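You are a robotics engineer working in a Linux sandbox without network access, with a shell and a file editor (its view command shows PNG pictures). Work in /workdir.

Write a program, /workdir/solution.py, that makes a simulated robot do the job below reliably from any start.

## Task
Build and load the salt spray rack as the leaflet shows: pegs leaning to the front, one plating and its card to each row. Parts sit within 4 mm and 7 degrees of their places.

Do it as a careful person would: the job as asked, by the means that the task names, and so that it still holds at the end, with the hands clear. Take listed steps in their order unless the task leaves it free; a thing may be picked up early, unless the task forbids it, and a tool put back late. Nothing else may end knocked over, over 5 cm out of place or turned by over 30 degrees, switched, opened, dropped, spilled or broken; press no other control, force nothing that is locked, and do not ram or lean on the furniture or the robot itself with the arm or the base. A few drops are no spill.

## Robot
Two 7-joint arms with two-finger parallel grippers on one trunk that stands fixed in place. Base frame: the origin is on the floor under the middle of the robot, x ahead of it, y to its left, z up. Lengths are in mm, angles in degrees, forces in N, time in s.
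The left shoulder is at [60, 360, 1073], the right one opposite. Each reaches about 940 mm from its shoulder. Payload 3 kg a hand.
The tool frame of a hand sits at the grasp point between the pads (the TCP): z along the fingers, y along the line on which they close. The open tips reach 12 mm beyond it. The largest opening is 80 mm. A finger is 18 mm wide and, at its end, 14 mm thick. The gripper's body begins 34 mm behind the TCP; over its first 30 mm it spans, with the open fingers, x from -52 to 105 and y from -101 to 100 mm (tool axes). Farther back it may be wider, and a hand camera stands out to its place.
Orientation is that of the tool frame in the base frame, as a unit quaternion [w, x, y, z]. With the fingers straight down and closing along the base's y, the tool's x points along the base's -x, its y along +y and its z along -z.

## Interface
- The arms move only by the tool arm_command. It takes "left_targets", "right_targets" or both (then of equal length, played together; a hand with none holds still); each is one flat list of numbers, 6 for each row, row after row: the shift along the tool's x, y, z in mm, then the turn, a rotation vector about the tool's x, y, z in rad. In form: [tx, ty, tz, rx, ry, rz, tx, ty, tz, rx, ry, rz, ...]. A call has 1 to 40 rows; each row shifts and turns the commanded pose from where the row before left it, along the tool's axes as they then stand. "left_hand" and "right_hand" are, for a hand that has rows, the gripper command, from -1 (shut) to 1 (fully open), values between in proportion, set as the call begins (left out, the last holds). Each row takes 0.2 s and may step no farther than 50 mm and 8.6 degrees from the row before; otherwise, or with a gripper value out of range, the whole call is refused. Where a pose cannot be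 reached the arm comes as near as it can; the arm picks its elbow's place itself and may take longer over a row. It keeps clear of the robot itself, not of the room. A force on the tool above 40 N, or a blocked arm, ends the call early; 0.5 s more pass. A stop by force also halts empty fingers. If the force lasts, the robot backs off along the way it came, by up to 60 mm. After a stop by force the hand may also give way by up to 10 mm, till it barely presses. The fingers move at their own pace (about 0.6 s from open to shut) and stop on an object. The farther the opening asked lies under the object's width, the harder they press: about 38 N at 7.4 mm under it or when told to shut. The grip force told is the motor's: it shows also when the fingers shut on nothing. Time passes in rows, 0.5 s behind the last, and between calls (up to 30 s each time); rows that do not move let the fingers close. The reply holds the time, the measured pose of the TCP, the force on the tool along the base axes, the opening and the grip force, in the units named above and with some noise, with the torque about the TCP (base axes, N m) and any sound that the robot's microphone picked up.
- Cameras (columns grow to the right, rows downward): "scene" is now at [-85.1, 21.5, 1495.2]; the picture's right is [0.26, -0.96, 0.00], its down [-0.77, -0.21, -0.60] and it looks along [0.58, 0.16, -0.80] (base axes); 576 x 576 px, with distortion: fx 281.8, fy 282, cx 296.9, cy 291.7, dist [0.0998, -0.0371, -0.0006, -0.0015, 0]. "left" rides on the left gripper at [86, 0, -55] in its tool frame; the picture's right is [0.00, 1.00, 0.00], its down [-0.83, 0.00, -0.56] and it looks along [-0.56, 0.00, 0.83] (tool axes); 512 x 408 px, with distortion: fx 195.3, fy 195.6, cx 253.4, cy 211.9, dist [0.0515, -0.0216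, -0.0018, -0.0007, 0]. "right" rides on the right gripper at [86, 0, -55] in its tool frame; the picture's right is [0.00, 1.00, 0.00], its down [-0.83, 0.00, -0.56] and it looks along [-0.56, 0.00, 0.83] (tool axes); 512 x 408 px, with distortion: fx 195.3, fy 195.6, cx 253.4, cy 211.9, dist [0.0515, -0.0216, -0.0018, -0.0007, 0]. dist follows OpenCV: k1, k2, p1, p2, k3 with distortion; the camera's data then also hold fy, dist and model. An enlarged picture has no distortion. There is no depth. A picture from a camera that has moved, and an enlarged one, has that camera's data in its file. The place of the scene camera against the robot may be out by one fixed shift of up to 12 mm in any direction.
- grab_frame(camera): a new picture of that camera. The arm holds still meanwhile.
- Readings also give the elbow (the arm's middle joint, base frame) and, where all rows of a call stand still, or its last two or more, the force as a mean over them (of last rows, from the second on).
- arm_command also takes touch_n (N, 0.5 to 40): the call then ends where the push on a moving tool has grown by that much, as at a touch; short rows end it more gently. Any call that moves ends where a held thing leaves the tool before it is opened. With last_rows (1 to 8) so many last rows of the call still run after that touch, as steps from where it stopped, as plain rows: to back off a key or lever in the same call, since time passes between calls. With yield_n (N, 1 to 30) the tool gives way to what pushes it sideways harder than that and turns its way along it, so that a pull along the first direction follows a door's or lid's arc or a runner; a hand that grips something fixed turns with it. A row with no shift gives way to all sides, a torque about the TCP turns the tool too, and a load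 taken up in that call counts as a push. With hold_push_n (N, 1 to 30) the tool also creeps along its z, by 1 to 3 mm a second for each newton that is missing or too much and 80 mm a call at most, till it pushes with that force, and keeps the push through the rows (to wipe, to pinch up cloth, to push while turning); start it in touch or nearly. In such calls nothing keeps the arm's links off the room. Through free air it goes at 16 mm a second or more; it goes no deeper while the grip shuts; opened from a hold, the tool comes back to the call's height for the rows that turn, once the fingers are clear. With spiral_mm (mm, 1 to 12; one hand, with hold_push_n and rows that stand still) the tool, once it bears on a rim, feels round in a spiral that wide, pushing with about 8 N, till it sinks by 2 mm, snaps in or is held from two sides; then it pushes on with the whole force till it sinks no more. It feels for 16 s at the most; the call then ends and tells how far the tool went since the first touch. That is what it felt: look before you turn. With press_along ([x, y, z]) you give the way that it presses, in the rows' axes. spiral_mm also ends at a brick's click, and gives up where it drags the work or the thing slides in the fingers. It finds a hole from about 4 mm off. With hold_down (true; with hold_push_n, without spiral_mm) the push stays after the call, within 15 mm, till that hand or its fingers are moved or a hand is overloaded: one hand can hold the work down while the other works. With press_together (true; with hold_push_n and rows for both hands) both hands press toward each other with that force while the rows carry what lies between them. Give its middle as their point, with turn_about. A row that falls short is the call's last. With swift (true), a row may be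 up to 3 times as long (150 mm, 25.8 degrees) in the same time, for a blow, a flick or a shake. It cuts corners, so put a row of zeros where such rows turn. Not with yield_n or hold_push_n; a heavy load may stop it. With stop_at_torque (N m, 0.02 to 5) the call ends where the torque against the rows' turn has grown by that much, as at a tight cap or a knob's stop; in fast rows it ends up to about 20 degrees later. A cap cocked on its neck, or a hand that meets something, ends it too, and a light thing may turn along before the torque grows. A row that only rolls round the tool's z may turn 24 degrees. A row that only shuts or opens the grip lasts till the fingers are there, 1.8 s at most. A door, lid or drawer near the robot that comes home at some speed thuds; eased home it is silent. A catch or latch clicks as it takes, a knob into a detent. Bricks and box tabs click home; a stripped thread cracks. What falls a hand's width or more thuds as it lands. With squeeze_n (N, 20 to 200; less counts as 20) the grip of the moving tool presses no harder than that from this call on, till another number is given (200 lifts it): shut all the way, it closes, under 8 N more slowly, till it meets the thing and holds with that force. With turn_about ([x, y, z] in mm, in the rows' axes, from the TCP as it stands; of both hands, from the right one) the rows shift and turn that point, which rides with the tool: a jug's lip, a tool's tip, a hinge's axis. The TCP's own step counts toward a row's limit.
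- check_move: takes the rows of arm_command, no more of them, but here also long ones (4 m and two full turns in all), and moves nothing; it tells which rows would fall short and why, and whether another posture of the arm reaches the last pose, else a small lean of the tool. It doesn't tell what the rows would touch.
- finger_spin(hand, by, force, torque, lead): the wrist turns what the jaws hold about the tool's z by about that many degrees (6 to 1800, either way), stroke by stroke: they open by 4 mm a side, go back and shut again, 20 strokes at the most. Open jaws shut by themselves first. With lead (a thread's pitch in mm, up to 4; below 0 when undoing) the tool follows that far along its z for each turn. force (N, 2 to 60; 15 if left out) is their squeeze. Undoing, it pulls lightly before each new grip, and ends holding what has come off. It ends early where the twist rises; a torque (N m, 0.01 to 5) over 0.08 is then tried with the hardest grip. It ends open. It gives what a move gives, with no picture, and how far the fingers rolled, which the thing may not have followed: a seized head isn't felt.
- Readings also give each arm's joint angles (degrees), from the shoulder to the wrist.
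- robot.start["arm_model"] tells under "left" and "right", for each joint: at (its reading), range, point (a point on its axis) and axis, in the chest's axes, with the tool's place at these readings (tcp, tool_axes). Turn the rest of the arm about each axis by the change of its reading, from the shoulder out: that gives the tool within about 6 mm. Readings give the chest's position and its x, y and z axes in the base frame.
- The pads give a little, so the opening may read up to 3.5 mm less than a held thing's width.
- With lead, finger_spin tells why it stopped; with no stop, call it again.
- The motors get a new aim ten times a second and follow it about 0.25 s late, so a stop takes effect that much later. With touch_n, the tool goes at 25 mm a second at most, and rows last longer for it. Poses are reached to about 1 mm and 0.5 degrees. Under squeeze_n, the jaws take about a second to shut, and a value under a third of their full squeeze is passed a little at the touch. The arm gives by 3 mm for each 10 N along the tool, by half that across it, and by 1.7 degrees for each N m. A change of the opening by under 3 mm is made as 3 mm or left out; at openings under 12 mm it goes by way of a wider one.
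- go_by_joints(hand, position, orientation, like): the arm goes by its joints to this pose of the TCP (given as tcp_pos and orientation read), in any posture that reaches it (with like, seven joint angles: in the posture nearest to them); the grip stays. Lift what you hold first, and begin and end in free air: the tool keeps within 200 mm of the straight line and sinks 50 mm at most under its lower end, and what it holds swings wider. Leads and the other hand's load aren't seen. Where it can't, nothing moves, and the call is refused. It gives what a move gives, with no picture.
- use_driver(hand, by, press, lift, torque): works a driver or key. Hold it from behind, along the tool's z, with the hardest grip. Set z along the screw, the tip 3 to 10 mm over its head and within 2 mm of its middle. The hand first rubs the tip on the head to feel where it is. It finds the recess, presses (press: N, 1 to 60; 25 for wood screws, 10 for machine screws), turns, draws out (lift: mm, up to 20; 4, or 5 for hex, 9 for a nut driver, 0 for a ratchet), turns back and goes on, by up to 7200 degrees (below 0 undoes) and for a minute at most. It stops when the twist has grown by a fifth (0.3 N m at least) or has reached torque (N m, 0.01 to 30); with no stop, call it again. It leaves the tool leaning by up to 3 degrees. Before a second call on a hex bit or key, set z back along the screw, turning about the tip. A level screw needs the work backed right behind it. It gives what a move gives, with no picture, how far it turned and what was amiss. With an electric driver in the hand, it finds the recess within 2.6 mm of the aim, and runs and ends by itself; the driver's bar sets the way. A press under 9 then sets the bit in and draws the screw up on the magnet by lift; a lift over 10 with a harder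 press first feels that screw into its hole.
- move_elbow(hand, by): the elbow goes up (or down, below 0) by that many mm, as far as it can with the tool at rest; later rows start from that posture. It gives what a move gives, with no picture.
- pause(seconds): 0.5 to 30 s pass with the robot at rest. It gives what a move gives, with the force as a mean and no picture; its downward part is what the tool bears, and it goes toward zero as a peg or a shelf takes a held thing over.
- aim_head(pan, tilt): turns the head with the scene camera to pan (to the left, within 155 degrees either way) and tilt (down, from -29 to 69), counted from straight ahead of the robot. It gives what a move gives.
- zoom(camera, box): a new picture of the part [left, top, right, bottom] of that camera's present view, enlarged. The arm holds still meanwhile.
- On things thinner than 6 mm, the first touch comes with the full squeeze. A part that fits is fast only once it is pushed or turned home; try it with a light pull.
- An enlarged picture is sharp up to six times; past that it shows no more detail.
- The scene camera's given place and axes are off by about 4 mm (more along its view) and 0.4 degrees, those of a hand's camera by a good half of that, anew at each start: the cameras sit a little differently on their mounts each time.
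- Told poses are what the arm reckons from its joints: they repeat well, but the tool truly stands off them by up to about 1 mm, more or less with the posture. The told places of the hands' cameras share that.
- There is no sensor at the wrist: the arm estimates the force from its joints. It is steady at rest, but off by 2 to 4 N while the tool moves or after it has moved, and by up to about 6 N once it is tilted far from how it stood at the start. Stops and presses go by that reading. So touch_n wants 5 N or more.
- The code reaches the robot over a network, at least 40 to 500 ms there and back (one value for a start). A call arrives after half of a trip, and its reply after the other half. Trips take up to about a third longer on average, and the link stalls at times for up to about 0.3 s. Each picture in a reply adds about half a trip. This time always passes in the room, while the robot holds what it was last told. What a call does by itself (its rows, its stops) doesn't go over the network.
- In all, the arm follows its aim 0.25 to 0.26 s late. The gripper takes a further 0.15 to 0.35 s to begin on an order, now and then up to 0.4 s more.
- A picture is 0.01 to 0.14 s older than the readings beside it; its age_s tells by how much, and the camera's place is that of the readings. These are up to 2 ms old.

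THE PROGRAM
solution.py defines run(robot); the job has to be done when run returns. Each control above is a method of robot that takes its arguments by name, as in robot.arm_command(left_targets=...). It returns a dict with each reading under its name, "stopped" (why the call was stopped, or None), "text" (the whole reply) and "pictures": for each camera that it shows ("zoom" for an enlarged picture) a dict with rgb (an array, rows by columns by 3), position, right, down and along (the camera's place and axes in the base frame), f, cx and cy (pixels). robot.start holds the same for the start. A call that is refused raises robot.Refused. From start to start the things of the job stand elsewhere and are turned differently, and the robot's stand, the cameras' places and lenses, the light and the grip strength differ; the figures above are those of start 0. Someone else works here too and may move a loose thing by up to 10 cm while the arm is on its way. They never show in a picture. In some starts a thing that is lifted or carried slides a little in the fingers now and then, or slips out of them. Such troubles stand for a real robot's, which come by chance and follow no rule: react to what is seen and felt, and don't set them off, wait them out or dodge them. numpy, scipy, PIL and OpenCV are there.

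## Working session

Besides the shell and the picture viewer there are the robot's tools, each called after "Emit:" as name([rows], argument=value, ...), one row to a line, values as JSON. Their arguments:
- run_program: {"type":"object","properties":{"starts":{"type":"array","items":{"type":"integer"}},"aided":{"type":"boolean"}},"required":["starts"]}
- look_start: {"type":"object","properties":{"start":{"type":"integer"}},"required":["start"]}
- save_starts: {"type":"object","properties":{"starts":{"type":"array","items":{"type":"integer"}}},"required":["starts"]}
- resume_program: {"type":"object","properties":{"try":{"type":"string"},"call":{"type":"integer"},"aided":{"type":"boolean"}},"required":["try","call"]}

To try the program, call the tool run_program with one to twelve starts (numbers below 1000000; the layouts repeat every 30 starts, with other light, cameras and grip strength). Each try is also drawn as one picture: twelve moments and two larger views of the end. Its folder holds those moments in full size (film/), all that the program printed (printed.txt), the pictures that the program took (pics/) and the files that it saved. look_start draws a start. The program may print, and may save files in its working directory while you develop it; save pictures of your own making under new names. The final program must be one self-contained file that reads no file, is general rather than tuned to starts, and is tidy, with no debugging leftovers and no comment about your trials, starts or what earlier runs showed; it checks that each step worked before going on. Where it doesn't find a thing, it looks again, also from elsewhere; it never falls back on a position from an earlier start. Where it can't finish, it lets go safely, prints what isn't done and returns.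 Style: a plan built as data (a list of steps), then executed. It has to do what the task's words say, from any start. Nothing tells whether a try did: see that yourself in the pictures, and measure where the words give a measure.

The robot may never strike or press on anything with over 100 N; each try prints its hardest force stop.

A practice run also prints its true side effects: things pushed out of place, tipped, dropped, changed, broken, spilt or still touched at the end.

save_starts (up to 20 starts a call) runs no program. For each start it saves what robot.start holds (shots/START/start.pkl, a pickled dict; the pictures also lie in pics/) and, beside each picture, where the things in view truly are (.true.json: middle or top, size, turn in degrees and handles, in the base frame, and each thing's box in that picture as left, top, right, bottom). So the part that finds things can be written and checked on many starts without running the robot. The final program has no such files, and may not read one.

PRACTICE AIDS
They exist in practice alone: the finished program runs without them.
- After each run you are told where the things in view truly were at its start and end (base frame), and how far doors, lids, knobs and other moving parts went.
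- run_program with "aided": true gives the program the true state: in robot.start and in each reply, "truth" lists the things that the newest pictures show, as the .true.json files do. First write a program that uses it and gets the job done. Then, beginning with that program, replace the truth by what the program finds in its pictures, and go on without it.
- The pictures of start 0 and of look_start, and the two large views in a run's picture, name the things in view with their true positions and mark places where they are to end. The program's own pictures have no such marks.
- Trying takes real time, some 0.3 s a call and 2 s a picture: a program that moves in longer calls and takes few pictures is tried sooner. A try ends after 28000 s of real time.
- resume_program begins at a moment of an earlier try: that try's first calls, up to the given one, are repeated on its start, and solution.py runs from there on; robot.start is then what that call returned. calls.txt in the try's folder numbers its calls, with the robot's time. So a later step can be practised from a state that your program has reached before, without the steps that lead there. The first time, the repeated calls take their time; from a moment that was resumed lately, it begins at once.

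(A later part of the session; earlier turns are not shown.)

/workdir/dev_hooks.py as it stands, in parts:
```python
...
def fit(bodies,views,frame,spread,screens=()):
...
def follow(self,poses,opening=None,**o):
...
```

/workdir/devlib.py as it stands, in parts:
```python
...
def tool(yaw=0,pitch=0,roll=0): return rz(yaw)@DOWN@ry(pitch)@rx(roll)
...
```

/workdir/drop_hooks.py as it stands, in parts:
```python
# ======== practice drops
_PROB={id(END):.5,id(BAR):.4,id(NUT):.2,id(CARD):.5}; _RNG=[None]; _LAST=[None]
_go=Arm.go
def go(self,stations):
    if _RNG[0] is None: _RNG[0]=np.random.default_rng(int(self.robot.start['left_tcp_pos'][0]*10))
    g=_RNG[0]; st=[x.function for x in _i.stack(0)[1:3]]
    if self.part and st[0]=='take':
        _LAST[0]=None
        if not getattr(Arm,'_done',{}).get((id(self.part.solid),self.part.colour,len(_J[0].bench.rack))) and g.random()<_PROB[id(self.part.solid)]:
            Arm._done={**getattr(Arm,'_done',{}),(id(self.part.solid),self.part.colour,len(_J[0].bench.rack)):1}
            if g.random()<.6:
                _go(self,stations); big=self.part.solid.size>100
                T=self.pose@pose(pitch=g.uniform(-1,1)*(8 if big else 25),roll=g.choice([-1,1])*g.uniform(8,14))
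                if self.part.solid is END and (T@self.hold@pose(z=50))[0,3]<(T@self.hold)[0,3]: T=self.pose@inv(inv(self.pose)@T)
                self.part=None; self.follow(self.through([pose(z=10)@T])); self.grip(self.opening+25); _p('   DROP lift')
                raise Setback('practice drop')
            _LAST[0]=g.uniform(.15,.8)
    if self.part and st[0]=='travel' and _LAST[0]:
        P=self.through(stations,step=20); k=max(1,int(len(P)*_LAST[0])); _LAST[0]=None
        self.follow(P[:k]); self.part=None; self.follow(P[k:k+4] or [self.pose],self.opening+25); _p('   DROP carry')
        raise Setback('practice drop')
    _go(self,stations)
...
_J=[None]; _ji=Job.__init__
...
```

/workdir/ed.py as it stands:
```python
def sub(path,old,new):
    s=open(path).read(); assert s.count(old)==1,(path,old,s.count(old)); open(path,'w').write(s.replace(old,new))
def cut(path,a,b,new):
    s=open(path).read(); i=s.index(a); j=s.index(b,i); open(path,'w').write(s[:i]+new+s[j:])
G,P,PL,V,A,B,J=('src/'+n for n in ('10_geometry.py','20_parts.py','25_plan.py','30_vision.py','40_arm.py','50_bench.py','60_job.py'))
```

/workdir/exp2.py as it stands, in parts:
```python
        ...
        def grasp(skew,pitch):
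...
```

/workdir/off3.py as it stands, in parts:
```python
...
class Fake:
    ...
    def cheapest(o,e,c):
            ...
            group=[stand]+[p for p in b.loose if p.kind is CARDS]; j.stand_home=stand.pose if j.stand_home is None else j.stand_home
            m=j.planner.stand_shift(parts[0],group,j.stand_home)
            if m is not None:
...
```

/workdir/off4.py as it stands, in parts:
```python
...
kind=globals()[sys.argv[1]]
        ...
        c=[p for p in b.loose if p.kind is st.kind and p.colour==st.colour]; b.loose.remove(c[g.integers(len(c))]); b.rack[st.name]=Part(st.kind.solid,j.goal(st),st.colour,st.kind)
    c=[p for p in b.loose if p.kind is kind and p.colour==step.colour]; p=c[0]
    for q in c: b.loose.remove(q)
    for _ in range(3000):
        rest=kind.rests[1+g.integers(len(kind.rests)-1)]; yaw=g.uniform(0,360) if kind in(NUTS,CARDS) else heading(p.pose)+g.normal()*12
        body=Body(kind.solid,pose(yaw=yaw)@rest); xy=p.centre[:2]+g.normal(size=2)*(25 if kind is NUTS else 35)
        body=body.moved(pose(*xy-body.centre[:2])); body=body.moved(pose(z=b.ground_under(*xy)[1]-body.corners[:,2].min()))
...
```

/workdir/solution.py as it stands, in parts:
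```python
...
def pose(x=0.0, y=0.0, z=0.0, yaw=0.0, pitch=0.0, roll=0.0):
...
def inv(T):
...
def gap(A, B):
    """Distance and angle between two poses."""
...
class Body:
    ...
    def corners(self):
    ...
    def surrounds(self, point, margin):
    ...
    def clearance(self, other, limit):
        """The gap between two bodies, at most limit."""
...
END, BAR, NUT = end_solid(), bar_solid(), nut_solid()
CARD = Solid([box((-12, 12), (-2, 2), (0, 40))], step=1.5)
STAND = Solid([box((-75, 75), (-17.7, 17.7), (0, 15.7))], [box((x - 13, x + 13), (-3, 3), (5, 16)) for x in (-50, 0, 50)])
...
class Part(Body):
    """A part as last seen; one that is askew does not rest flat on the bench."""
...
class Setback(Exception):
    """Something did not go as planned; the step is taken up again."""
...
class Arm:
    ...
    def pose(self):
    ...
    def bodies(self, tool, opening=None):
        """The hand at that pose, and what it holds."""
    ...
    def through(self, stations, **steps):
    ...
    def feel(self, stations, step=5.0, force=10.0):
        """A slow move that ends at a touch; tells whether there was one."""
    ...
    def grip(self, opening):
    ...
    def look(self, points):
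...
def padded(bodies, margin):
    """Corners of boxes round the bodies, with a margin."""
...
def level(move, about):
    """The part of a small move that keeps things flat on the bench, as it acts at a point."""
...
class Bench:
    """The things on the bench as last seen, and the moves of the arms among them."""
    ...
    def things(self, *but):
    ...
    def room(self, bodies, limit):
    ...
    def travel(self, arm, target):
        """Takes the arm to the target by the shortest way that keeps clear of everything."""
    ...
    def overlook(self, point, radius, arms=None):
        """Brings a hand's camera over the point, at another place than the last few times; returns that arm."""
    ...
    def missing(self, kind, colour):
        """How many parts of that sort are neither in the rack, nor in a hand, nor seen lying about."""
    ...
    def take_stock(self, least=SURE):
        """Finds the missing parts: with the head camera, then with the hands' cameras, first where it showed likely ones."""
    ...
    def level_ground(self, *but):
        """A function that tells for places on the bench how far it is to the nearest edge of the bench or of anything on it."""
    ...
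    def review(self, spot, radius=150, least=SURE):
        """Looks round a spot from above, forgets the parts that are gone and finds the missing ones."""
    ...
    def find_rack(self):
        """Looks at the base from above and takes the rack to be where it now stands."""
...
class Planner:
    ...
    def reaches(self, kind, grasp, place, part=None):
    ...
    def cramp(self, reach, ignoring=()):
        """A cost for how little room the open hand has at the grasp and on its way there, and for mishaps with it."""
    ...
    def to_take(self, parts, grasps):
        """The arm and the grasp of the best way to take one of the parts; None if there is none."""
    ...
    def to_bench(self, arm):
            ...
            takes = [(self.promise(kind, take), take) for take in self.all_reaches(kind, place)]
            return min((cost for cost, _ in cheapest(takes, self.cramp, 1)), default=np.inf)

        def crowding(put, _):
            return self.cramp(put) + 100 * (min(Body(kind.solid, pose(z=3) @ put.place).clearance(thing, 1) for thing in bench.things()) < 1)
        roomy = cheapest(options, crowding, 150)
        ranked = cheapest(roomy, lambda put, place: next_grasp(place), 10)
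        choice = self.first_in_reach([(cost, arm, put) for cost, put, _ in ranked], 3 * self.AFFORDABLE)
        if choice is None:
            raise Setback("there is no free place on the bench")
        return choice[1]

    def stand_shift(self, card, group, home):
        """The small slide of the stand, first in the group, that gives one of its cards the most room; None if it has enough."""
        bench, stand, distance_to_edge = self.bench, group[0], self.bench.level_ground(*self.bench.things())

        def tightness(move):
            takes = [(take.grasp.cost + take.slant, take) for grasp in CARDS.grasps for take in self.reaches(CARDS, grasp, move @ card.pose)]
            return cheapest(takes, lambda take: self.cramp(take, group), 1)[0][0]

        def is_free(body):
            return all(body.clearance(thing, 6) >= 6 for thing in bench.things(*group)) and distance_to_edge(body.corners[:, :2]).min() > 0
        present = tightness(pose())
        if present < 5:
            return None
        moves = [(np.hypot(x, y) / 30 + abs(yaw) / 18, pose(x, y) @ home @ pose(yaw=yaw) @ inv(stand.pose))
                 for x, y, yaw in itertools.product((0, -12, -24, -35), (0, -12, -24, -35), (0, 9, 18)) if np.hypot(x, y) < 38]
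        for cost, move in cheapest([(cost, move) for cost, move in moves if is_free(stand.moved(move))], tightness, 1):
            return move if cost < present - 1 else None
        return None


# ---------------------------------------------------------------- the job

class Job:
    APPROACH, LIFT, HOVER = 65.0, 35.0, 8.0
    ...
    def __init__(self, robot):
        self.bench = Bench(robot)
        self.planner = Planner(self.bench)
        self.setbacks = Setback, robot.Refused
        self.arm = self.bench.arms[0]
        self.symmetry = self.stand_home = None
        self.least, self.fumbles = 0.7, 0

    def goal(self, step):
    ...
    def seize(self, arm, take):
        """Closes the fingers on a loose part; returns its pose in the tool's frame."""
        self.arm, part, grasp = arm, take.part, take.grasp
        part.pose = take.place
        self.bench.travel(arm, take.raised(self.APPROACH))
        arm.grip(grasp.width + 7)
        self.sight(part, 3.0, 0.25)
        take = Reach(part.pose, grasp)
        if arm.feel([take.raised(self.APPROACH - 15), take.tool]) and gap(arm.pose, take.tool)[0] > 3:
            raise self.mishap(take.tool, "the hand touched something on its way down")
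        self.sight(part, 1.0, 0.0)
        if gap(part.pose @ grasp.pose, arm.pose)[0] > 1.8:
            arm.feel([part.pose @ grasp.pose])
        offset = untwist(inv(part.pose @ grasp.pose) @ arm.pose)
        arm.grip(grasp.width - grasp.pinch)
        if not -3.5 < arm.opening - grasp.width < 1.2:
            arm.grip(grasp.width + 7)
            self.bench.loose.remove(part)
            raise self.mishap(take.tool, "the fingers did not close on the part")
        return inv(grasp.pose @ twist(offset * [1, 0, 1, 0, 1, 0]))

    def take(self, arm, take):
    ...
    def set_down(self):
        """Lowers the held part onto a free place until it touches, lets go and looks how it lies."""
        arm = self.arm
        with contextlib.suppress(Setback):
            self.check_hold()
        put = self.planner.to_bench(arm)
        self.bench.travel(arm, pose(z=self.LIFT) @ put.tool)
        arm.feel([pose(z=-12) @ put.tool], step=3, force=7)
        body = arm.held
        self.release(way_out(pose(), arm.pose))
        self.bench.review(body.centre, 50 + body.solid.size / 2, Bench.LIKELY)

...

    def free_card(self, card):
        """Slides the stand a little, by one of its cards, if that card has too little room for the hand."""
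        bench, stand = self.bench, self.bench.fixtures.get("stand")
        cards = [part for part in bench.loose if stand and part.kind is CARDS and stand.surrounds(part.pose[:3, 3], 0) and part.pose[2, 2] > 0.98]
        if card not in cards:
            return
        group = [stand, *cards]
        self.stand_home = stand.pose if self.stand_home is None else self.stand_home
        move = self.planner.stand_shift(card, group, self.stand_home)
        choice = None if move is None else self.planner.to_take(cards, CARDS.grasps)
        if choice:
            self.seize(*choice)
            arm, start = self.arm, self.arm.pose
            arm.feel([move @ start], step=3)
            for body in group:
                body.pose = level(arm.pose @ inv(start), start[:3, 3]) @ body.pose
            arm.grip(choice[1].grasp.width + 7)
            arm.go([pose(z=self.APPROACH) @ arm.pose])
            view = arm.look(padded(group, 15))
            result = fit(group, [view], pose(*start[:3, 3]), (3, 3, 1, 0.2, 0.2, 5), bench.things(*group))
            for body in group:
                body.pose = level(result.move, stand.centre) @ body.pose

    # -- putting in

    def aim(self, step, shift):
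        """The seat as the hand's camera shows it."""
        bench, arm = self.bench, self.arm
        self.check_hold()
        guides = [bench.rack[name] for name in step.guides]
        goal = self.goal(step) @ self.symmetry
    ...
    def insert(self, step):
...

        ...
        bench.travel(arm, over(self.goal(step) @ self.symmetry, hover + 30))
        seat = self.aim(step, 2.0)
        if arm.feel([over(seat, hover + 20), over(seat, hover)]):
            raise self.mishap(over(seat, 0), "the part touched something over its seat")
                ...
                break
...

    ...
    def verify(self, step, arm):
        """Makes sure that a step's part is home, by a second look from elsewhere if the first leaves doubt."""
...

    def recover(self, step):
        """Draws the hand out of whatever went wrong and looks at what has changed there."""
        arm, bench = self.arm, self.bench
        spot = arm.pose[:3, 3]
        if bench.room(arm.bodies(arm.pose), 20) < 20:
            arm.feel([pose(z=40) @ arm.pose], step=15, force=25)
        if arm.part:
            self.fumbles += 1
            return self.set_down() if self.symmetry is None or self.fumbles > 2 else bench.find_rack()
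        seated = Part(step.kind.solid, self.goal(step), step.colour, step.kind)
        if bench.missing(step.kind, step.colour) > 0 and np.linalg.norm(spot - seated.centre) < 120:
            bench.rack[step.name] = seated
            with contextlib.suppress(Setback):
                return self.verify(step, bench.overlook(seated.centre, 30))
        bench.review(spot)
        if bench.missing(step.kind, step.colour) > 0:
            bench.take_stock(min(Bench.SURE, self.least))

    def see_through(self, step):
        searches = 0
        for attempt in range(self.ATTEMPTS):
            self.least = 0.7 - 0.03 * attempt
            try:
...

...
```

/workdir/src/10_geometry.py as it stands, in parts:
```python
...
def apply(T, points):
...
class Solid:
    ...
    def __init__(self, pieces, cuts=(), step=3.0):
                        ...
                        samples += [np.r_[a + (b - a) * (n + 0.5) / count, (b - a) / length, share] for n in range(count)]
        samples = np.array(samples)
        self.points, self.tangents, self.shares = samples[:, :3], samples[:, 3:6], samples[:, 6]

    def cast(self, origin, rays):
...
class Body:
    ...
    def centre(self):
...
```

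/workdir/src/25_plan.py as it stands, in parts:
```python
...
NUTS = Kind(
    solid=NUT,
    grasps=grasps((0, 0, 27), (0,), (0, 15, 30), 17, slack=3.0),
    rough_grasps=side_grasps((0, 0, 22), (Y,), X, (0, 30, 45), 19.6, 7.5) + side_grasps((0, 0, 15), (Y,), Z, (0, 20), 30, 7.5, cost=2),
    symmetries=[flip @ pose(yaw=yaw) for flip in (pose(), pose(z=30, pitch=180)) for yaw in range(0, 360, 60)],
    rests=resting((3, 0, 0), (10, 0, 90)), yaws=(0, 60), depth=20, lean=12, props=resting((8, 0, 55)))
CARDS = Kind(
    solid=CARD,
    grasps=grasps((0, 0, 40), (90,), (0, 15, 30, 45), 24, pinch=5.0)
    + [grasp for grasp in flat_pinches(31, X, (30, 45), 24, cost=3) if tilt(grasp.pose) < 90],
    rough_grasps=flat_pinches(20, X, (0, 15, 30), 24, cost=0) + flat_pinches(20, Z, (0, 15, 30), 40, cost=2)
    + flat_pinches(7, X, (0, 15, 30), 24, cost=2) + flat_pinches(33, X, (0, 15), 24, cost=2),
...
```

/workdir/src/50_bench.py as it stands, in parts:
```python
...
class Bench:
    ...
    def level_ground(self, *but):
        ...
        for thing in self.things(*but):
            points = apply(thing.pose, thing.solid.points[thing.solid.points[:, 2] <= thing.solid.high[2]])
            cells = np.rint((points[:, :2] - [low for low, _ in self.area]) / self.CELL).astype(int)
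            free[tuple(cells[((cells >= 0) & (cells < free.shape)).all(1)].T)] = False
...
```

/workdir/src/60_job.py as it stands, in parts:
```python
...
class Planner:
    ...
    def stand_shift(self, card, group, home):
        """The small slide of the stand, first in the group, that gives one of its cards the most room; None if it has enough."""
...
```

```bash
cd /workdir && python3 - <<'EOF'
exec(open('ed.py').read())
sub(G,'''        samples = np.array(samples)
''','''        samples = np.array(samples)
        samples = samples[((samples[:, :3] > self.low - 0.4) & (samples[:, :3] < self.high + 0.4)).all(1)]
''')
sub(B,"points = apply(thing.pose, thing.solid.points[thing.solid.points[:, 2] <= thing.solid.high[2]])\n            cells = np.rint((points[:, :2] -","cells = np.rint((apply(thing.pose, thing.solid.points)[:, :2] -")
s=open('off4.py').read()
s=s.replace("xy=p.centre[:2]+g.normal(size=2)*(25 if kind is NUTS else 35)","xy=p.centre[:2]+g.normal(size=2)*25-[25*(kind is CARDS),0]")
s=s.replace("    c=[p for p in b.loose if p.kind is kind and p.colour==step.colour]; p=c[0]\n","""    c=[p for p in b.loose if p.kind is kind and p.colour==step.colour]; p=c[g.integers(len(c))]
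    if kind is CARDS:
        grp=[b.fixtures['stand']]+[q for q in b.loose if q.kind is CARDS]; m=j.planner.stand_shift(p,grp,grp[0].pose)
        for q in grp if m is not None else []: q.pose=m@q.pose
""")
open('off4.py','w').write(s)
EOF
(WHY=1 timeout 560 python3 off4.py NUTS 1 2 3 4 6 7 8 9 10 11 > o1.txt & WHY=1 timeout 560 python3 off4.py CARDS 0 1 2 3 4 5 6 7 8 > o2.txt; wait); cat o1.txt o2.txt | cut -c1-200
```

```text
1 [101,11] r35>8 r8>3 seat9 | [236,11] r15>10 seat9 | [161,11] r10>4 seat8 28s
2 [55,21] r10>2 seat5 | [123,11] l13>11 seat7 | [213,11] r9>3 seat6 18s
3 [212,8] r19>9 seat6 | [178,11] r9>4 seat5 | [7,8] l10>6 seat7 20s
4 [157,11] r9>2 seat7 | [147,11] r38>9 r8>4 seat5 | [79,11] r11>3 seat8 42s
6 [159,11] r18>16 seat7 | [147,11] l10>4 seat6 | [203,11] r11>1 seat6 22s
7 [184,11] r10>4 seat5 | [73,11] r13>2 seat6 | [147,11] r10>3 seat4 14s
8 [105,11] r8>2 seat7 | [153,11] r17>8 seat8 | [164,11] r9>1 seat8 15s
9 [228,11] l15>4 seat6 | [122,11] r9>3 seat8 | [212,11] r12>4 seat7 16s
10 [97,11] r36>8 r8>1 seat7 | [161,11] no77 Nr1>2 no76 Nr3>6 r12>8 seat6 | [182,11] r11>4 seat6 38s
11 [192,11] l33>7 r10>4 seat5 | [190,11] r10>4 seat6 | [219,11] r17>12 seat7 31s
0 [302,2] r31>11 seat26 | [298,18] seat31 | [312,2] r33>10 seat25 14s
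1 [340,18] r32>11 seat27 | [311,2] r34>11 seat27 | [317,18] r33>10 seat20 33s
2 [330,2] r39>11 seat27 | [354,18] seat22 | [395,18] seat31 8s
3 [379,18] seat31 | [351,18] r36>11 seat24 | [314,2] r31>11 seat28 18s
4 [309,2] r33>10 seat24 | [306,2] no139 FAIL
    136 w24 tilt 30 [(-5.4, 'tray'), (3.5, 'card'), (12.0, 'bar')]
    136 w24 tilt 30 [(-5.4, 'tray'), (3.5, 'card'), (12.0, 'bar')] rel tray [141. -36.   2.] rel stand [  2. -42.   2.]
 | [345,18] r38>11 seat26 17s
5 [347,18] r33>11 seat21 | [320,18] r33>10 seat25 | [312,2] seat28 20s
6 [304,18] r33>10 seat22 | [315,18] r32>9 seat26 | [327,18] seat23 15s
7 [318,18] r33>10 seat26 | [324,2] r33>10 seat22 | [343,18] seat25 14s
8 [335,2] r31>11 seat23 | [386,18] no102 FAIL
    100 w40 tilt 15 [(-4.2, 'leaflet'), (-0.8, 'stand'), (3.3, 'wall')]
    240 w24 tilt 30 [(-15.0, 'wall'), (-0.8, 'stand'), (1.6, 'card')] rel tray [214. -80.  18.] rel stand [-6. 10. 18.]
 | [321,2] seat26 9s
```

```bash
cd /workdir && python3 - <<'EOF'
exec(open('ed.py').read())
cut(J,'    def stand_shift(','\n\n# ---------------------------------------------------------------- the job','''    def stand_shift(self, card, group, home, enough):
        """The small slide of the stand, first in the group, that gives one of its cards the most room; None if it has enough."""
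        bench, stand, distance_to_edge = self.bench, group[0], self.bench.level_ground(*self.bench.things())

        def tightness(move):
            takes = [(take.grasp.cost + take.slant, take) for grasp in CARDS.grasps for take in self.reaches(CARDS, grasp, move @ card.pose)]
            return cheapest(takes, lambda take: self.cramp(take, group), 1)[0][0]

        def is_free(body):
            return all(body.clearance(thing, 3) >= 3 for thing in bench.things(*group)) and distance_to_edge(body.corners[:, :2]).min() > 0
        present = tightness(pose())
        if present < enough:
            return None
        shifts = [(x, y) for x in range(0, -45, -11) for y in range(0, -45, -11) if np.hypot(x, y) < 45]
        places = [pose(x, y) @ home @ pose(yaw=yaw) for x, y in shifts for yaw in (-11, 0, 11, 22)]
        moves = [(np.dot(gap(stand.pose, place), (1 / 30, 1 / 18)), place @ inv(stand.pose)) for place in places if is_free(Body(STAND, place))]
        for cost, move in cheapest(moves, tightness, 1):
            return move if cost < present - 1 else None
        return None
''')
cut(J,'    def free_card(','    # -- putting in','''    def free_card(self, card):
        """Slides the stand a little, by one of its cards, as long as that card has too little room for the hand."""
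        bench, stand = self.bench, self.bench.fixtures.get("stand")
        cards = [part for part in bench.loose if stand and part.kind is CARDS and stand.surrounds(part.pose[:3, 3], 0) and part.pose[2, 2] > 0.98]
        for enough in (5, 10, 10) if card in cards else ():
            self.stand_home = stand.pose if self.stand_home is None else self.stand_home
            move = self.planner.stand_shift(card, [stand, *cards], self.stand_home, enough)
            choice = None if move is None else self.planner.to_take(cards, CARDS.grasps)
            if not choice:
                return
            self.seize(*choice)
            self.drag_stand(move, [stand, *cards], choice[1].grasp)

    def drag_stand(self, move, group, grasp):
        """Moves the hand that grips a card in the stand, lets go and looks where the stand and each card have come to."""
        bench, arm, start = self.bench, self.arm, self.arm.pose
        arm.feel([move @ start], step=3)
        for body in group:
            body.pose = level(arm.pose @ inv(start), start[:3, 3]) @ body.pose
        arm.grip(grasp.width + 7)
        arm.go([pose(z=self.APPROACH) @ arm.pose])
        view = arm.look(padded(group, 15))
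        result = fit(group, [view], pose(*start[:3, 3]), (3, 3, 1, 0.2, 0.2, 5), bench.things(*group))
        for body in group:
            body.pose = level(result.move, start[:3, 3]) @ body.pose

''')
sub(J,'''look where the stand''','''look where the stand''') if False else None
sub(J,"lets go and looks where the stand and each card have come to.","lets go and looks where the stand has come to.")
sub(J,'''        self.symmetry = self.stand_home = None
''','''        self.symmetry = self.stand_home = self.spot = None
''')
sub(J,'''        part.pose = take.place
        self.bench.travel''','''        part.pose, self.spot = take.place, part.centre
        self.bench.travel''')
sub(J,'''        if choice is None:
            raise Setback("no grasp has room and reach")''','''        if choice is None:
            self.spot = parts[0].centre
            self.bench.loose.remove(parts[0])
            raise Setback("no grasp has room and reach")''')
sub(J,'''        seat = self.aim(step, 2.0)
''','''        self.spot = self.goal(step)[:3, 3]
        seat = self.aim(step, 2.0)
''')
sub(J,'''        self.bench.travel(arm, pose(z=self.LIFT) @ put.tool)
''','''        self.bench.travel(arm, pose(z=self.LIFT) @ put.tool)
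        self.spot = put.tool[:3, 3]
''')
cut(J,'    def recover(','    def see_through','''    def recover(self, step):
        """Draws the hand out of whatever went wrong and looks at what has changed there, then farther and farther round."""
        arm, bench = self.arm, self.bench
        tip = arm.pose[:3, 3]
        if bench.room(arm.bodies(arm.pose), 20) < 20:
            arm.feel([pose(z=40) @ arm.pose], step=15, force=25)
        if arm.part:
            self.fumbles += 1
            return self.set_down() if self.symmetry is None or self.fumbles > 2 else bench.find_rack()
        seated = Part(step.kind.solid, self.goal(step), step.colour, step.kind)
        if bench.missing(step.kind, step.colour) > 0 and self.spot is not None:
            if np.linalg.norm(self.spot - seated.centre) < 60:
                bench.rack[step.name] = seated
                with contextlib.suppress(Setback):
                    return self.verify(step, bench.overlook(seated.centre, 30))
            bench.review(self.spot, seated.span + 50)
            if bench.missing(step.kind, step.colour) > 0:
                bench.review((self.spot + tip) / 2, 200)
        if bench.missing(step.kind, step.colour) > 0:
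            bench.take_stock(min(Bench.SURE, self.least))

''')
sub(J,'''        searches = 0
        for attempt''','''        searches, self.spot = 0, None
        for attempt''')
s=open('drop_hooks.py').read()
s=s.replace("st[0]=='take'","st[0]=='lift'").replace("id(END):.5,id(BAR):.4,id(NUT):.2,id(CARD):.5","id(END):.3,id(BAR):.25,id(NUT):.25,id(CARD):.7").replace("(8 if big else 25),roll=g.choice([-1,1])*g.uniform(8,14))","(8 if big else 15)+(0 if big else g.choice([-25,25])),roll=g.choice([-1,1])*g.uniform(8,14)*(big or self.part.solid is NUT))").replace("if g.random()<.6:","if g.random()<.8:").replace("g.uniform(.15,.8)","g.uniform(.1,.5)")
s=s.replace("self.part=None; self.follow(self.through([pose(z=10)@T]))","T=T if _J[0].bench.room(self.bodies(pose(z=10)@T),3)>2 else self.pose\n                self.part=None; self.follow(self.through([pose(z=10)@T]))")
s=s.replace("st[0]=='travel' and _LAST[0]","st[0]=='travel' and _LAST[0]")
open('drop_hooks.py','w').write(s)
s=open('off4.py').read().replace("stand_shift(p,grp,grp[0].pose)","stand_shift(p,grp,grp[0].pose,5)"); open('off4.py','w').write(s)
s=open('off3.py').read().replace("stand_shift(parts[0],group,j.stand_home)","stand_shift(parts[0],group,j.stand_home,5)"); open('off3.py','w').write(s)
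EOF
timeout 300 python3 off3.py 25 1 5 21; cat src/*.py dev_hooks.py drop_hooks.py > solution.py
```

```text
25 r12(1,5) l16(0,5)t45S-33,-11,22 r11(0,5) 3s
1 r19(1,6)t30S-11,-22,0 l14(0,7)S-33,-22,22 r14(0,5) 3s
5 r12(1,5)S-0,-22,0 l12(0,7)S-44,-0,22 r11(0,5) 3s
21 r16(1,5) l13(0,7)S-33,0,22 r11(0,5) 2s
```

```bash
cd /workdir && sed -i 's/for x in range(0, -45, -11) for y in range(0, -45, -11) if np.hypot(x, y) < 45/for x in range(0, -41, -10) for y in range(0, -41, -10) if np.hypot(x, y) < 42/' src/60_job.py && timeout 300 python3 off3.py 25 1 5 21; cat src/*.py dev_hooks.py drop_hooks.py > solution.py; cat drop_hooks.py | sed -n 3,22p
```

```text
25 r12(1,5) l14(0,6)t30S-40,-10,22 r11(0,5) 3s
1 r19(1,6)t30S0,-30,0 l14(0,6)t30S-30,-20,22 r14(0,5) 3s
5 r12(1,5)S-0,-20,0 l12(0,7)S-40,-10,22 r11(0,5) 4s
21 r16(1,5) l10(0,5)S-40,0,22 r11(0,5) 2s
_PROB={id(END):.3,id(BAR):.25,id(NUT):.25,id(CARD):.7}; _RNG=[None]; _LAST=[None]
_go=Arm.go
def go(self,stations):
    if _RNG[0] is None: _RNG[0]=np.random.default_rng(int(self.robot.start['left_tcp_pos'][0]*10))
    g=_RNG[0]; st=[x.function for x in _i.stack(0)[1:3]]
    if self.part and st[0]=='lift':
        _LAST[0]=None
        if not getattr(Arm,'_done',{}).get((id(self.part.solid),self.part.colour,len(_J[0].bench.rack))) and g.random()<_PROB[id(self.part.solid)]:
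            Arm._done={**getattr(Arm,'_done',{}),(id(self.part.solid),self.part.colour,len(_J[0].bench.rack)):1}
            if g.random()<.8:
                _go(self,stations); big=self.part.solid.size>100
                T=self.pose@pose(pitch=g.uniform(-1,1)*(8 if big else 15)+(0 if big else g.choice([-25,25])),roll=g.choice([-1,1])*g.uniform(8,14)*(big or self.part.solid is NUT))
                if self.part.solid is END and (T@self.hold@pose(z=50))[0,3]<(T@self.hold)[0,3]: T=self.pose@inv(inv(self.pose)@T)
                T=T if _J[0].bench.room(self.bodies(pose(z=10)@T),3)>2 else self.pose
                self.part=None; self.follow(self.through([pose(z=10)@T])); self.grip(self.opening+25); _p('   DROP lift')
                raise Setback('practice drop')
            _LAST[0]=g.uniform(.1,.5)
    if self.part and st[0]=='travel' and _LAST[0]:
        P=self.through(stations,step=20); k=max(1,int(len(P)*_LAST[0])); _LAST[0]=None
        self.follow(P[:k]); self.part=None; self.follow(P[k:k+4] or [self.pose],self.opening+25); _p('   DROP carry')
```

Emit:
run_program(starts=[1,5,13,20,25,27], aided=true)

```text
start 1: the program ran to its end; ended at 1175 s after 905 calls; force stops 1, the hardest at 40 N; side effects: none; picture: runs/025_start1/film.png
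truly, at the start (base frame, mm): grey rack base middle [599.0, 284.0, 761.0], turned -85.0 degrees; stepped rack end middle [465.0, 341.0, 790.0], turned 5.0 degrees; stepped rack end middle [463.0, 166.0, 790.0], turned -4.0 degrees; peg bar middle [559.0, 471.0, 768.0], turned -1.0 degrees; silver test nut middle [536.0, -17.0, 768.0], turned -93.0 degrees; silver test nut middle [486.0, -15.0, 768.0], turned -93.0 degrees; silver test nut middle [481.0, -111.0, 768.0], turned -93.0 degrees; silver test nut middle [586.0, -20.0, 768.0], turned -93.0 degrees; blue lot card middle [759.0, -116.0, 775.0], turned -106.0 degrees; peg bar middle [612.0, 521.0, 768.0], turned 4.0 degrees; gold test nut middle [581.0, -116.0, 768.0], turned -93.0 degrees; gold test nut middle [531.0, -113.0, 768.0], turned -93.0 degrees; gold test nut middle [633.0, -70.0, 768.0], turned -93.0 degrees; gold test nut middle [583.0, -68.0, 768.0], turned -93.0 degrees; red lot card middle [786.0, -20.0, 775.0], turned -106.0 degrees; peg bar middle [553.0, 613.0, 768.0], turned -4.0 degrees
truly, at the end (base frame, mm): grey rack base middle [599.0, 284.0, 761.0], turned -85.0 degrees; stepped rack end middle [591.0, 389.0, 800.0], turned -86.0 degrees; stepped rack end middle [607.0, 180.0, 800.0], turned -85.0 degrees; peg bar middle [649.0, 289.0, 846.0], turned -86.0 degrees; silver test nut middle [545.0, 282.0, 819.0], turned -86.0 degrees; silver test nut middle [539.0, 357.0, 818.0], turned -86.0 degrees; silver test nut middle [548.0, 244.0, 819.0], turned -145.0 degrees; silver test nut middle [542.0, 319.0, 818.0], turned -86.0 degrees; blue lot card middle [556.0, 204.0, 829.0], turned -85.0 degrees; peg bar middle [599.0, 285.0, 826.0], turned -85.0 degrees; gold test nut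 middle [595.0, 285.0, 839.0], turned -27.0 degrees; gold test nut middle [598.0, 247.0, 839.0], turned -27.0 degrees; gold test nut middle [589.0, 360.0, 838.0], turned -86.0 degrees; gold test nut middle [592.0, 323.0, 839.0], turned -86.0 degrees; red lot card middle [606.0, 208.0, 849.0], turned 94.0 degrees; peg bar middle [549.0, 281.0, 806.0], turned -85.0 degrees
right end: practice drop
gold nut 1: the part is not where it was seen
gold nut 3: practice drop
gold nut 4: the part is not where it was seen
gold nut 4: practice drop
silver nut 4: practice drop
green card: practice drop
red card: practice drop
blue card: practice drop
blue card: the part is not where it was seen
blue card: the part is not where it was seen
blue card: the part is not where it was seen
The rack is built and loaded.
real 1213 s

start 5: the program ran to its end; ended at 1704 s after 1251 calls; force stops 0; side effects: none; picture: runs/025_start5/film.png
truly, at the start (base frame, mm): grey rack base middle [443.0, 208.0, 761.0], turned -86.0 degrees; stepped rack end middle [286.0, 294.0, 790.0], turned 1.0 degrees; stepped rack end middle [308.0, 109.0, 790.0], turned -2.0 degrees; peg bar middle [409.0, 405.0, 768.0], turned -1.0 degrees; silver test nut middle [370.0, -56.0, 768.0], turned -86.0 degrees; silver test nut middle [320.0, -59.0, 768.0], turned -86.0 degrees; silver test nut middle [326.0, -154.0, 768.0], turned -86.0 degrees; silver test nut middle [419.0, -52.0, 768.0], turned -86.0 degrees; blue lot card middle [620.0, -164.0, 775.0], turned -103.0 degrees; peg bar middle [498.0, 462.0, 768.0], turned 1.0 degrees; gold test nut middle [425.0, -148.0, 768.0], turned -86.0 degrees; gold test nut middle [375.0, -151.0, 768.0], turned -86.0 degrees; gold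 test nut middle [472.0, -97.0, 768.0], turned -86.0 degrees; gold test nut middle [422.0, -100.0, 768.0], turned -86.0 degrees; red lot card middle [642.0, -67.0, 775.0], turned -103.0 degrees; peg bar middle [394.0, 513.0, 768.0], turned 177.0 degrees
truly, at the end (base frame, mm): grey rack base middle [443.0, 208.0, 761.0], turned -86.0 degrees; stepped rack end middle [435.0, 313.0, 800.0], turned -86.0 degrees; stepped rack end middle [450.0, 104.0, 800.0], turned -85.0 degrees; peg bar middle [443.0, 208.0, 826.0], turned -86.0 degrees; silver test nut middle [386.0, 241.0, 819.0], turned 34.0 degrees; silver test nut middle [383.0, 280.0, 819.0], turned -86.0 degrees; silver test nut middle [392.0, 165.0, 819.0], turned -86.0 degrees; silver test nut middle [389.0, 203.0, 818.0], turned -86.0 degrees; blue lot card middle [398.0, 127.0, 829.0], turned 94.0 degrees; peg bar middle [393.0, 204.0, 806.0], turned -86.0 degrees; gold test nut middle [441.0, 170.0, 838.0], turned -86.0 degrees; gold test nut middle [439.0, 207.0, 839.0], turned -28.0 degrees; gold test nut middle [433.0, 283.0, 838.0], turned -86.0 degrees; gold test nut middle [436.0, 245.0, 839.0], turned -86.0 degrees; red lot card middle [448.0, 130.0, 849.0], turned -86.0 degrees; peg bar middle [493.0, 212.0, 846.0], turned -86.0 degrees
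black nut 4: practice drop
gold nut 3: practice drop
silver nut 1: practice drop
silver nut 2: the part is not where it was seen
silver nut 2: the part is not where it was seen
silver nut 2: the part is not where it was seen
silver nut 2: the part is not where it was seen
silver nut 2: the part is not where it was seen
silver nut 2: the part is not where it was seen
silver nut 2: the part is not where it was seen
red card: practice drop
red card: the part is not where it was seen
red card: the part is not where it was seen
red card: the part is not where it was seen
red card: the part is not where it was seen
blue card: practice drop
blue card: the part is not where it was seen
silver nut 2: no such part is in sight
silver nut 2: the part is not where it was seen
Not done: black nut 1
real 1876 s

start 13: the program ran to its end; ended at 24 s after 18 calls; force stops 0; side effects: none; picture: runs/025_start13/film.png
truly, at the start (base frame, mm): grey rack base middle [539.0, 262.0, 761.0], turned -96.0 degrees; stepped rack end middle [404.0, 339.0, 790.0], turned 0.0 degrees; stepped rack end middle [382.0, 151.0, 790.0], turned 3.0 degrees; peg bar middle [507.0, 455.0, 768.0], turned -2.0 degrees; silver test nut middle [490.0, 1.0, 768.0], turned -94.0 degrees; silver test nut middle [440.0, 5.0, 768.0], turned -94.0 degrees; silver test nut middle [434.0, -91.0, 768.0], turned -94.0 degrees; silver test nut middle [540.0, -2.0, 768.0], turned -94.0 degrees; blue lot card middle [674.0, -125.0, 775.0], turned -91.0 degrees; peg bar middle [512.0, 519.0, 768.0], turned 2.0 degrees; gold test nut middle [533.0, -98.0, 768.0], turned -94.0 degrees; gold test nut middle [483.0, -94.0, 768.0], turned -94.0 degrees; gold test nut middle [587.0, -53.0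, 768.0], turned -94.0 degrees; gold test nut middle [537.0, -50.0, 768.0], turned -94.0 degrees; red lot card middle [676.0, -25.0, 775.0], turned -91.0 degrees; peg bar middle [565.0, 592.0, 768.0], turned -9.0 degrees
truly, at the end (base frame, mm): grey rack base middle [539.0, 262.0, 761.0], turned -96.0 degrees; stepped rack end middle [404.0, 339.0, 790.0], turned 0.0 degrees; stepped rack end middle [382.0, 151.0, 790.0], turned 3.0 degrees; peg bar middle [507.0, 455.0, 768.0], turned -2.0 degrees; silver test nut middle [490.0, 1.0, 768.0], turned -94.0 degrees; silver test nut middle [440.0, 5.0, 768.0], turned -94.0 degrees; silver test nut middle [434.0, -91.0, 768.0], turned -94.0 degrees; silver test nut middle [540.0, -2.0, 768.0], turned -94.0 degrees; blue lot card middle [674.0, -125.0, 775.0], turned -91.0 degrees; peg bar middle [512.0, 519.0, 768.0], turned 2.0 degrees; gold test nut middle [533.0, -98.0, 768.0], turned -94.0 degrees; gold test nut middle [483.0, -94.0, 768.0], turned -94.0 degrees; gold test nut middle [587.0, -53.0, 768.0], turned -94.0 degrees; gold test nut middle [537.0, -50.0, 768.0], turned -94.0 degrees; red lot card middle [676.0, -25.0, 775.0], turned -91.0 degrees; peg bar middle [565.0, 592.0, 768.0], turned -9.0 degrees
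looking over the bench: the base is not in sight
looking over the bench: the base is not in sight
looking over the bench: the base is not in sight
looking over the bench: the base is not in sight
Not done: right end, left end, front bar, middle bar, back bar, black nut 1, black nut 2, black nut 3, black nut 4, gold nut 1, gold nut 2, gold nut 3, gold nut 4, silver nut 1, silver nut 2, silver nut 3, silver nut 4, green card, red card, blue card
real 18 s

start 20: the program ran to its end; ended at 803 s after 526 calls; force stops 0; side effects: none; picture: runs/025_start20/film.png
truly, at the start (base frame, mm): grey rack base middle [537.0, 131.0, 761.0], turned -96.0 degrees; stepped rack end middle [386.0, 178.0, 790.0], turned 1.0 degrees; stepped rack end middle [410.0, 10.0, 790.0], turned 0.0 degrees; peg bar middle [518.0, 314.0, 768.0], turned 5.0 degrees; silver test nut middle [485.0, -127.0, 768.0], turned -88.0 degrees; silver test nut middle [435.0, -128.0, 768.0], turned -88.0 degrees; silver test nut middle [437.0, -224.0, 768.0], turned -88.0 degrees; silver test nut middle [535.0, -125.0, 768.0], turned -88.0 degrees; blue lot card middle [669.0, -291.0, 775.0], turned -96.0 degrees; peg bar middle [531.0, 373.0, 768.0], turned 3.0 degrees; gold test nut middle [537.0, -221.0, 768.0], turned -88.0 degrees; gold test nut middle [487.0, -223.0, 768.0], turned -88.0 degrees; gold test nut middle [586.0, -172.0, 768.0], turned -88.0 degrees; gold test nut middle [536.0, -173.0, 768.0], turned -88.0 degrees; red lot card middle [679.0, -191.0, 775.0], turned -96.0 degrees; peg bar middle [493.0, 448.0, 768.0], turned -179.0 degrees
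truly, at the end (base frame, mm): grey rack base middle [537.0, 131.0, 761.0], turned -96.0 degrees; stepped rack end middle [549.0, 235.0, 800.0], turned -96.0 degrees; stepped rack end middle [527.0, 26.0, 800.0], turned -96.0 degrees; peg bar middle [538.0, 131.0, 826.0], turned -96.0 degrees; silver test nut middle [492.0, 213.0, 818.0], turned -96.0 degrees; silver test nut middle [488.0, 175.0, 818.0], turned -96.0 degrees; silver test nut middle [480.0, 100.0, 819.0], turned -96.0 degrees; silver test nut middle [484.0, 138.0, 819.0], turned -96.0 degrees; blue lot card middle [581.0, -162.0, 765.0], turned 174.0 degrees; peg bar middle [504.0, 383.0, 762.0], turned 34.0 degrees; gold test nut middle [530.0, 95.0, 839.0], turned -96.0 degrees; gold test nut middle [538.0, 170.0, 838.0], turned -97.0 degrees; gold test nut middle [534.0, 132.0, 838.0], turned -96.0 degrees; gold test nut middle [541.0, 208.0, 838.0], turned -96.0 degrees; red lot card middle [530.0, 55.0, 849.0], turned 85.0 degrees; peg bar middle [488.0, 137.0, 806.0], turned -96.0 degrees
front bar: practice drop
back bar: the part is not where it was seen
back bar: practice drop
back bar: the hand touched something on its way down
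back bar: the hand touched something on its way down
back bar: the hand touched something on its way down
back bar: the hand touched something on its way down
back bar: the hand touched something on its way down
red card: practice drop
blue card: practice drop
blue card: the part is not where it was seen
ur)
  File "solution.py", line 449, in match
    inside = [np.minimum(f - low, high - f) / (0.15 * (high - low)) for f, (low, high) in zip(features, COLOURS[colour])]
                                                                                                        ~~~~~~~^^^^^^^^
KeyError: ''

real 781 s

start 25: the program ran to its end; ended at 1500 s after 1006 calls; force stops 0; side effects: none; picture: runs/025_start25/film.png
truly, at the start (base frame, mm): grey rack base middle [443.0, 131.0, 761.0], turned -83.0 degrees; stepped rack end middle [303.0, 257.0, 790.0], turned 3.0 degrees; stepped rack end middle [294.0, 76.0, 790.0], turned -8.0 degrees; peg bar middle [397.0, 365.0, 768.0], turned 1.0 degrees; silver test nut middle [384.0, -90.0, 768.0], turned -94.0 degrees; silver test nut middle [335.0, -86.0, 768.0], turned -94.0 degrees; silver test nut middle [327.0, -182.0, 768.0], turned -94.0 degrees; silver test nut middle [434.0, -93.0, 768.0], turned -94.0 degrees; blue lot card middle [575.0, -199.0, 775.0], turned -122.0 degrees; peg bar middle [392.0, 416.0, 768.0], turned 0.0 degrees; gold test nut middle [427.0, -189.0, 768.0], turned -94.0 degrees; gold test nut middle [377.0, -185.0, 768.0], turned -94.0 degrees; gold test nut middle [481.0, -145.0, 768.0], turned -94.0 degrees; gold test nut middle [431.0, -141.0, 768.0], turned -94.0 degrees; red lot card middle [628.0, -114.0, 775.0], turned -122.0 degrees; peg bar middle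 [386.0, 488.0, 768.0], turned -10.0 degrees
truly, at the end (base frame, mm): grey rack base middle [443.0, 131.0, 761.0], turned -83.0 degrees; stepped rack end middle [431.0, 235.0, 800.0], turned -83.0 degrees; stepped rack end middle [454.0, 26.0, 800.0], turned -84.0 degrees; peg bar middle [443.0, 132.0, 826.0], turned -84.0 degrees; silver test nut middle [380.0, 201.0, 818.0], turned -84.0 degrees; silver test nut middle [384.0, 164.0, 819.0], turned -84.0 degrees; silver test nut middle [393.0, 88.0, 819.0], turned 96.0 degrees; silver test nut middle [388.0, 126.0, 818.0], turned -25.0 degrees; blue lot card middle [401.0, 49.0, 829.0], turned 97.0 degrees; peg bar middle [492.0, 137.0, 846.0], turned -84.0 degrees; gold test nut middle [438.0, 132.0, 839.0], turned -84.0 degrees; gold test nut middle [442.0, 94.0, 838.0], turned -84.0 degrees; gold test nut middle [430.0, 207.0, 838.0], turned -84.0 degrees; gold test nut middle [434.0, 170.0, 839.0], turned -84.0 degrees; red lot card middle [451.0, 55.0, 849.0], turned -84.0 degrees; peg bar middle [393.0, 126.0, 806.0], turned -84.0 degrees
middle bar: practice drop
black nut 1: practice drop
black nut 4: the part is not where it was seen
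black nut 4: the part slipped out of the fingers
silver nut 2: practice drop
silver nut 3: the part slipped out of the fingers
silver nut 4: the part slipped out of the fingers
silver nut 4: the part slipped out of the fingers
green card: practice drop
green card: the part is not where it was seen
green card: the part is not where it was seen
green card: the part is not where it was seen
blue card: practice drop
The rack is built and loaded.
real 1504 s

start 27: the program ran to its end; ended at 1415 s after 1035 calls; force stops 1, the hardest at 40 N; side effects: none; picture: runs/025_start27/film.png
truly, at the start (base frame, mm): grey rack base middle [594.0, 248.0, 761.0], turned -82.0 degrees; stepped rack end middle [439.0, 328.0, 790.0], turned 4.0 degrees; stepped rack end middle [434.0, 154.0, 790.0], turned 4.0 degrees; peg bar middle [567.0, 455.0, 768.0], turned 3.0 degrees; silver test nut middle [541.0, -11.0, 768.0], turned -89.0 degrees; silver test nut middle [491.0, -12.0, 768.0], turned -89.0 degrees; silver test nut middle [492.0, -108.0, 768.0], turned -89.0 degrees; silver test nut middle [590.0, -11.0, 768.0], turned -89.0 degrees; blue lot card middle [766.0, -148.0, 775.0], turned -91.0 degrees; peg bar middle [575.0, 518.0, 768.0], turned 0.0 degrees; gold test nut middle [592.0, -107.0, 768.0], turned -89.0 degrees; gold test nut middle [542.0, -107.0, 768.0], turned -89.0 degrees; gold test nut middle [641.0, -58.0, 768.0], turned -89.0 degrees; gold test nut middle [591.0, -59.0, 768.0], turned -89.0 degrees; red lot card middle [768.0, -48.0, 775.0], turned -91.0 degrees; peg bar middle [632.0, 594.0, 768.0], turned -13.0 degrees
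truly, at the end (base frame, mm): grey rack base middle [594.0, 248.0, 761.0], turned -82.0 degrees; stepped rack end middle [609.0, 144.0, 800.0], turned -81.0 degrees; stepped rack end middle [579.0, 352.0, 800.0], turned -82.0 degrees; peg bar middle [644.0, 255.0, 846.0], turned -82.0 degrees; silver test nut middle [529.0, 314.0, 818.0], turned -82.0 degrees; silver test nut middle [535.0, 276.0, 818.0], turned -82.0 degrees; silver test nut middle [546.0, 201.0, 819.0], turned -82.0 degrees; silver test nut middle [540.0, 239.0, 818.0], turned -82.0 degrees; blue lot card middle [556.0, 163.0, 829.0], turned -82.0 degrees; peg bar middle [594.0, 247.0, 826.0], turned -82.0 degrees; gold test nut middle [590.0, 246.0, 839.0], turned -81.0 degrees; gold test nut middle [596.0, 209.0, 839.0], turned 98.0 degrees; gold test nut middle [584.0, 284.0, 838.0], turned -81.0 degrees; gold test nut middle [579.0, 322.0, 838.0], turned -82.0 degrees; red lot card middle [606.0, 171.0, 849.0], turned 98.0 degrees; peg bar middle [545.0, 240.0, 806.0], turned -82.0 degrees
left end: the part slipped out of the fingers
front bar: practice drop
black nut 2: practice drop
black nut 4: the part is not where it was seen
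black nut 4: practice drop
gold nut 1: practice drop
gold nut 2: the part is not where it was seen
gold nut 4: practice drop
green card: practice drop
green card: the part is not where it was seen
green card: the part is not where it was seen
green card: the part is not where it was seen
green card: the part is not where it was seen
green card: the part is not where it was seen
red card: practice drop
red card: the part is not where it was seen
red card: the fingers did not close on the part
red card: the hand touched something on its way down
The rack is built and loaded.
real 1459 s
```

```bash
cd /workdir && cat runs/025_start13/log.txt | cut -c1-200 | head -20; ls runs/025_start13/pics | head -12; python3 mont.py /tmp/m.png 2 1.0 runs/025_start13/pics/000_scene.png $(ls runs/025_start13/pics/*zoom.png | head -1)
```

```text
4s l survey/go/go 16 [ 329.4  700.1 1130.4] err [ 0.4  0.5 -0.4  0.  -0.1  0. ] w 79.9 0.1 F [0.3, 0.2, -0.5] q [-22, -25, -26, 133, -11, 70, -2] 
8s r survey/go/go 19 [ 329.6 -700.  1129.6] err [ 0.3 -0.3  0.4  0.  -0.3 -0.1] w 79.9 0.1 F [0.8, 0.8, -1.5] q [-13, -27, -34, 133, -16, 71, 2] 
  detect base grey 1 [] 0.1s
>>> looking over the bench: the base is not in sight
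12s l survey/go/go 4 [ 330.5  699.7 1130.6] err [-0.2 -0.6 -0.6 -0.1 -0.1  0.1] w 79.9 0.1 F [0.6, 1.5, 1.7] q [-22, -25, -26, 133, -11, 70, -2] 
14s r survey/go/go 4 [ 330.3 -699.8 1130.3] err [-0.1  0.3 -0.3 -0.1  0.1  0.3] w 79.9 0.1 F [0.5, 2.6, -1.5] q [-12, -27, -34, 132, -15, 71, 2] 
  detect base grey 1 [] 0.1s
>>> looking over the bench: the base is not in sight
17s l survey/go/go 4 [ 329.7  700.5 1129.6] err [-0.1  0.6  0.4 -0.2  0.4  0.1] w 79.9 0.0 F [0.0, 2.3, 0.1] q [-22, -24, -26, 132, -11, 70, -2] 
19s r survey/go/go 4 [ 330.3 -699.7 1129.8] err [-0.   0.4  0.2 -0.1  0.1 -0.2] w 79.9 0.2 F [0.8, 1.5, -0.9] q [-12, -27, -34, 132, -15, 71, 1] 
  detect base grey 1 [] 0.1s
>>> looking over the bench: the base is not in sight
22s l survey/go/go 4 [ 330.5  699.8 1129.7] err [-0.3 -0.5  0.3  0.1 -0.3 -0.4] w 79.9 0.0 F [-0.3, 1.7, -1.0] q [-22, -25, -26, 133, -11, 70, -2] 
24s r survey/go/go 4 [ 330.  -700.2 1129.9] err [-0.1 -0.2  0.1 -0.1  0.1 -0.2] w 79.9 0.1 F [1.2, 1.8, -0.6] q [-12, -27, -34, 132, -15, 71, 1] 
  detect base grey 1 [] 0.2s
>>> looking over the bench: the base is not in sight
>>> Not done: right end, left end, front bar, middle bar, back bar, black nut 1, black nut 2, black nut 3, black nut 4, gold nut 1, gold nut 2, gold nut 3, gold nut 4, silver nut 1, silver nut 2, silv
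000_left.json
000_left.png
000_right.json
000_right.png
000_scene.json
000_scene.png
004_zoom.json
004_zoom.png
006_scene.json
006_scene.png
009_zoom.json
009_zoom.png
```

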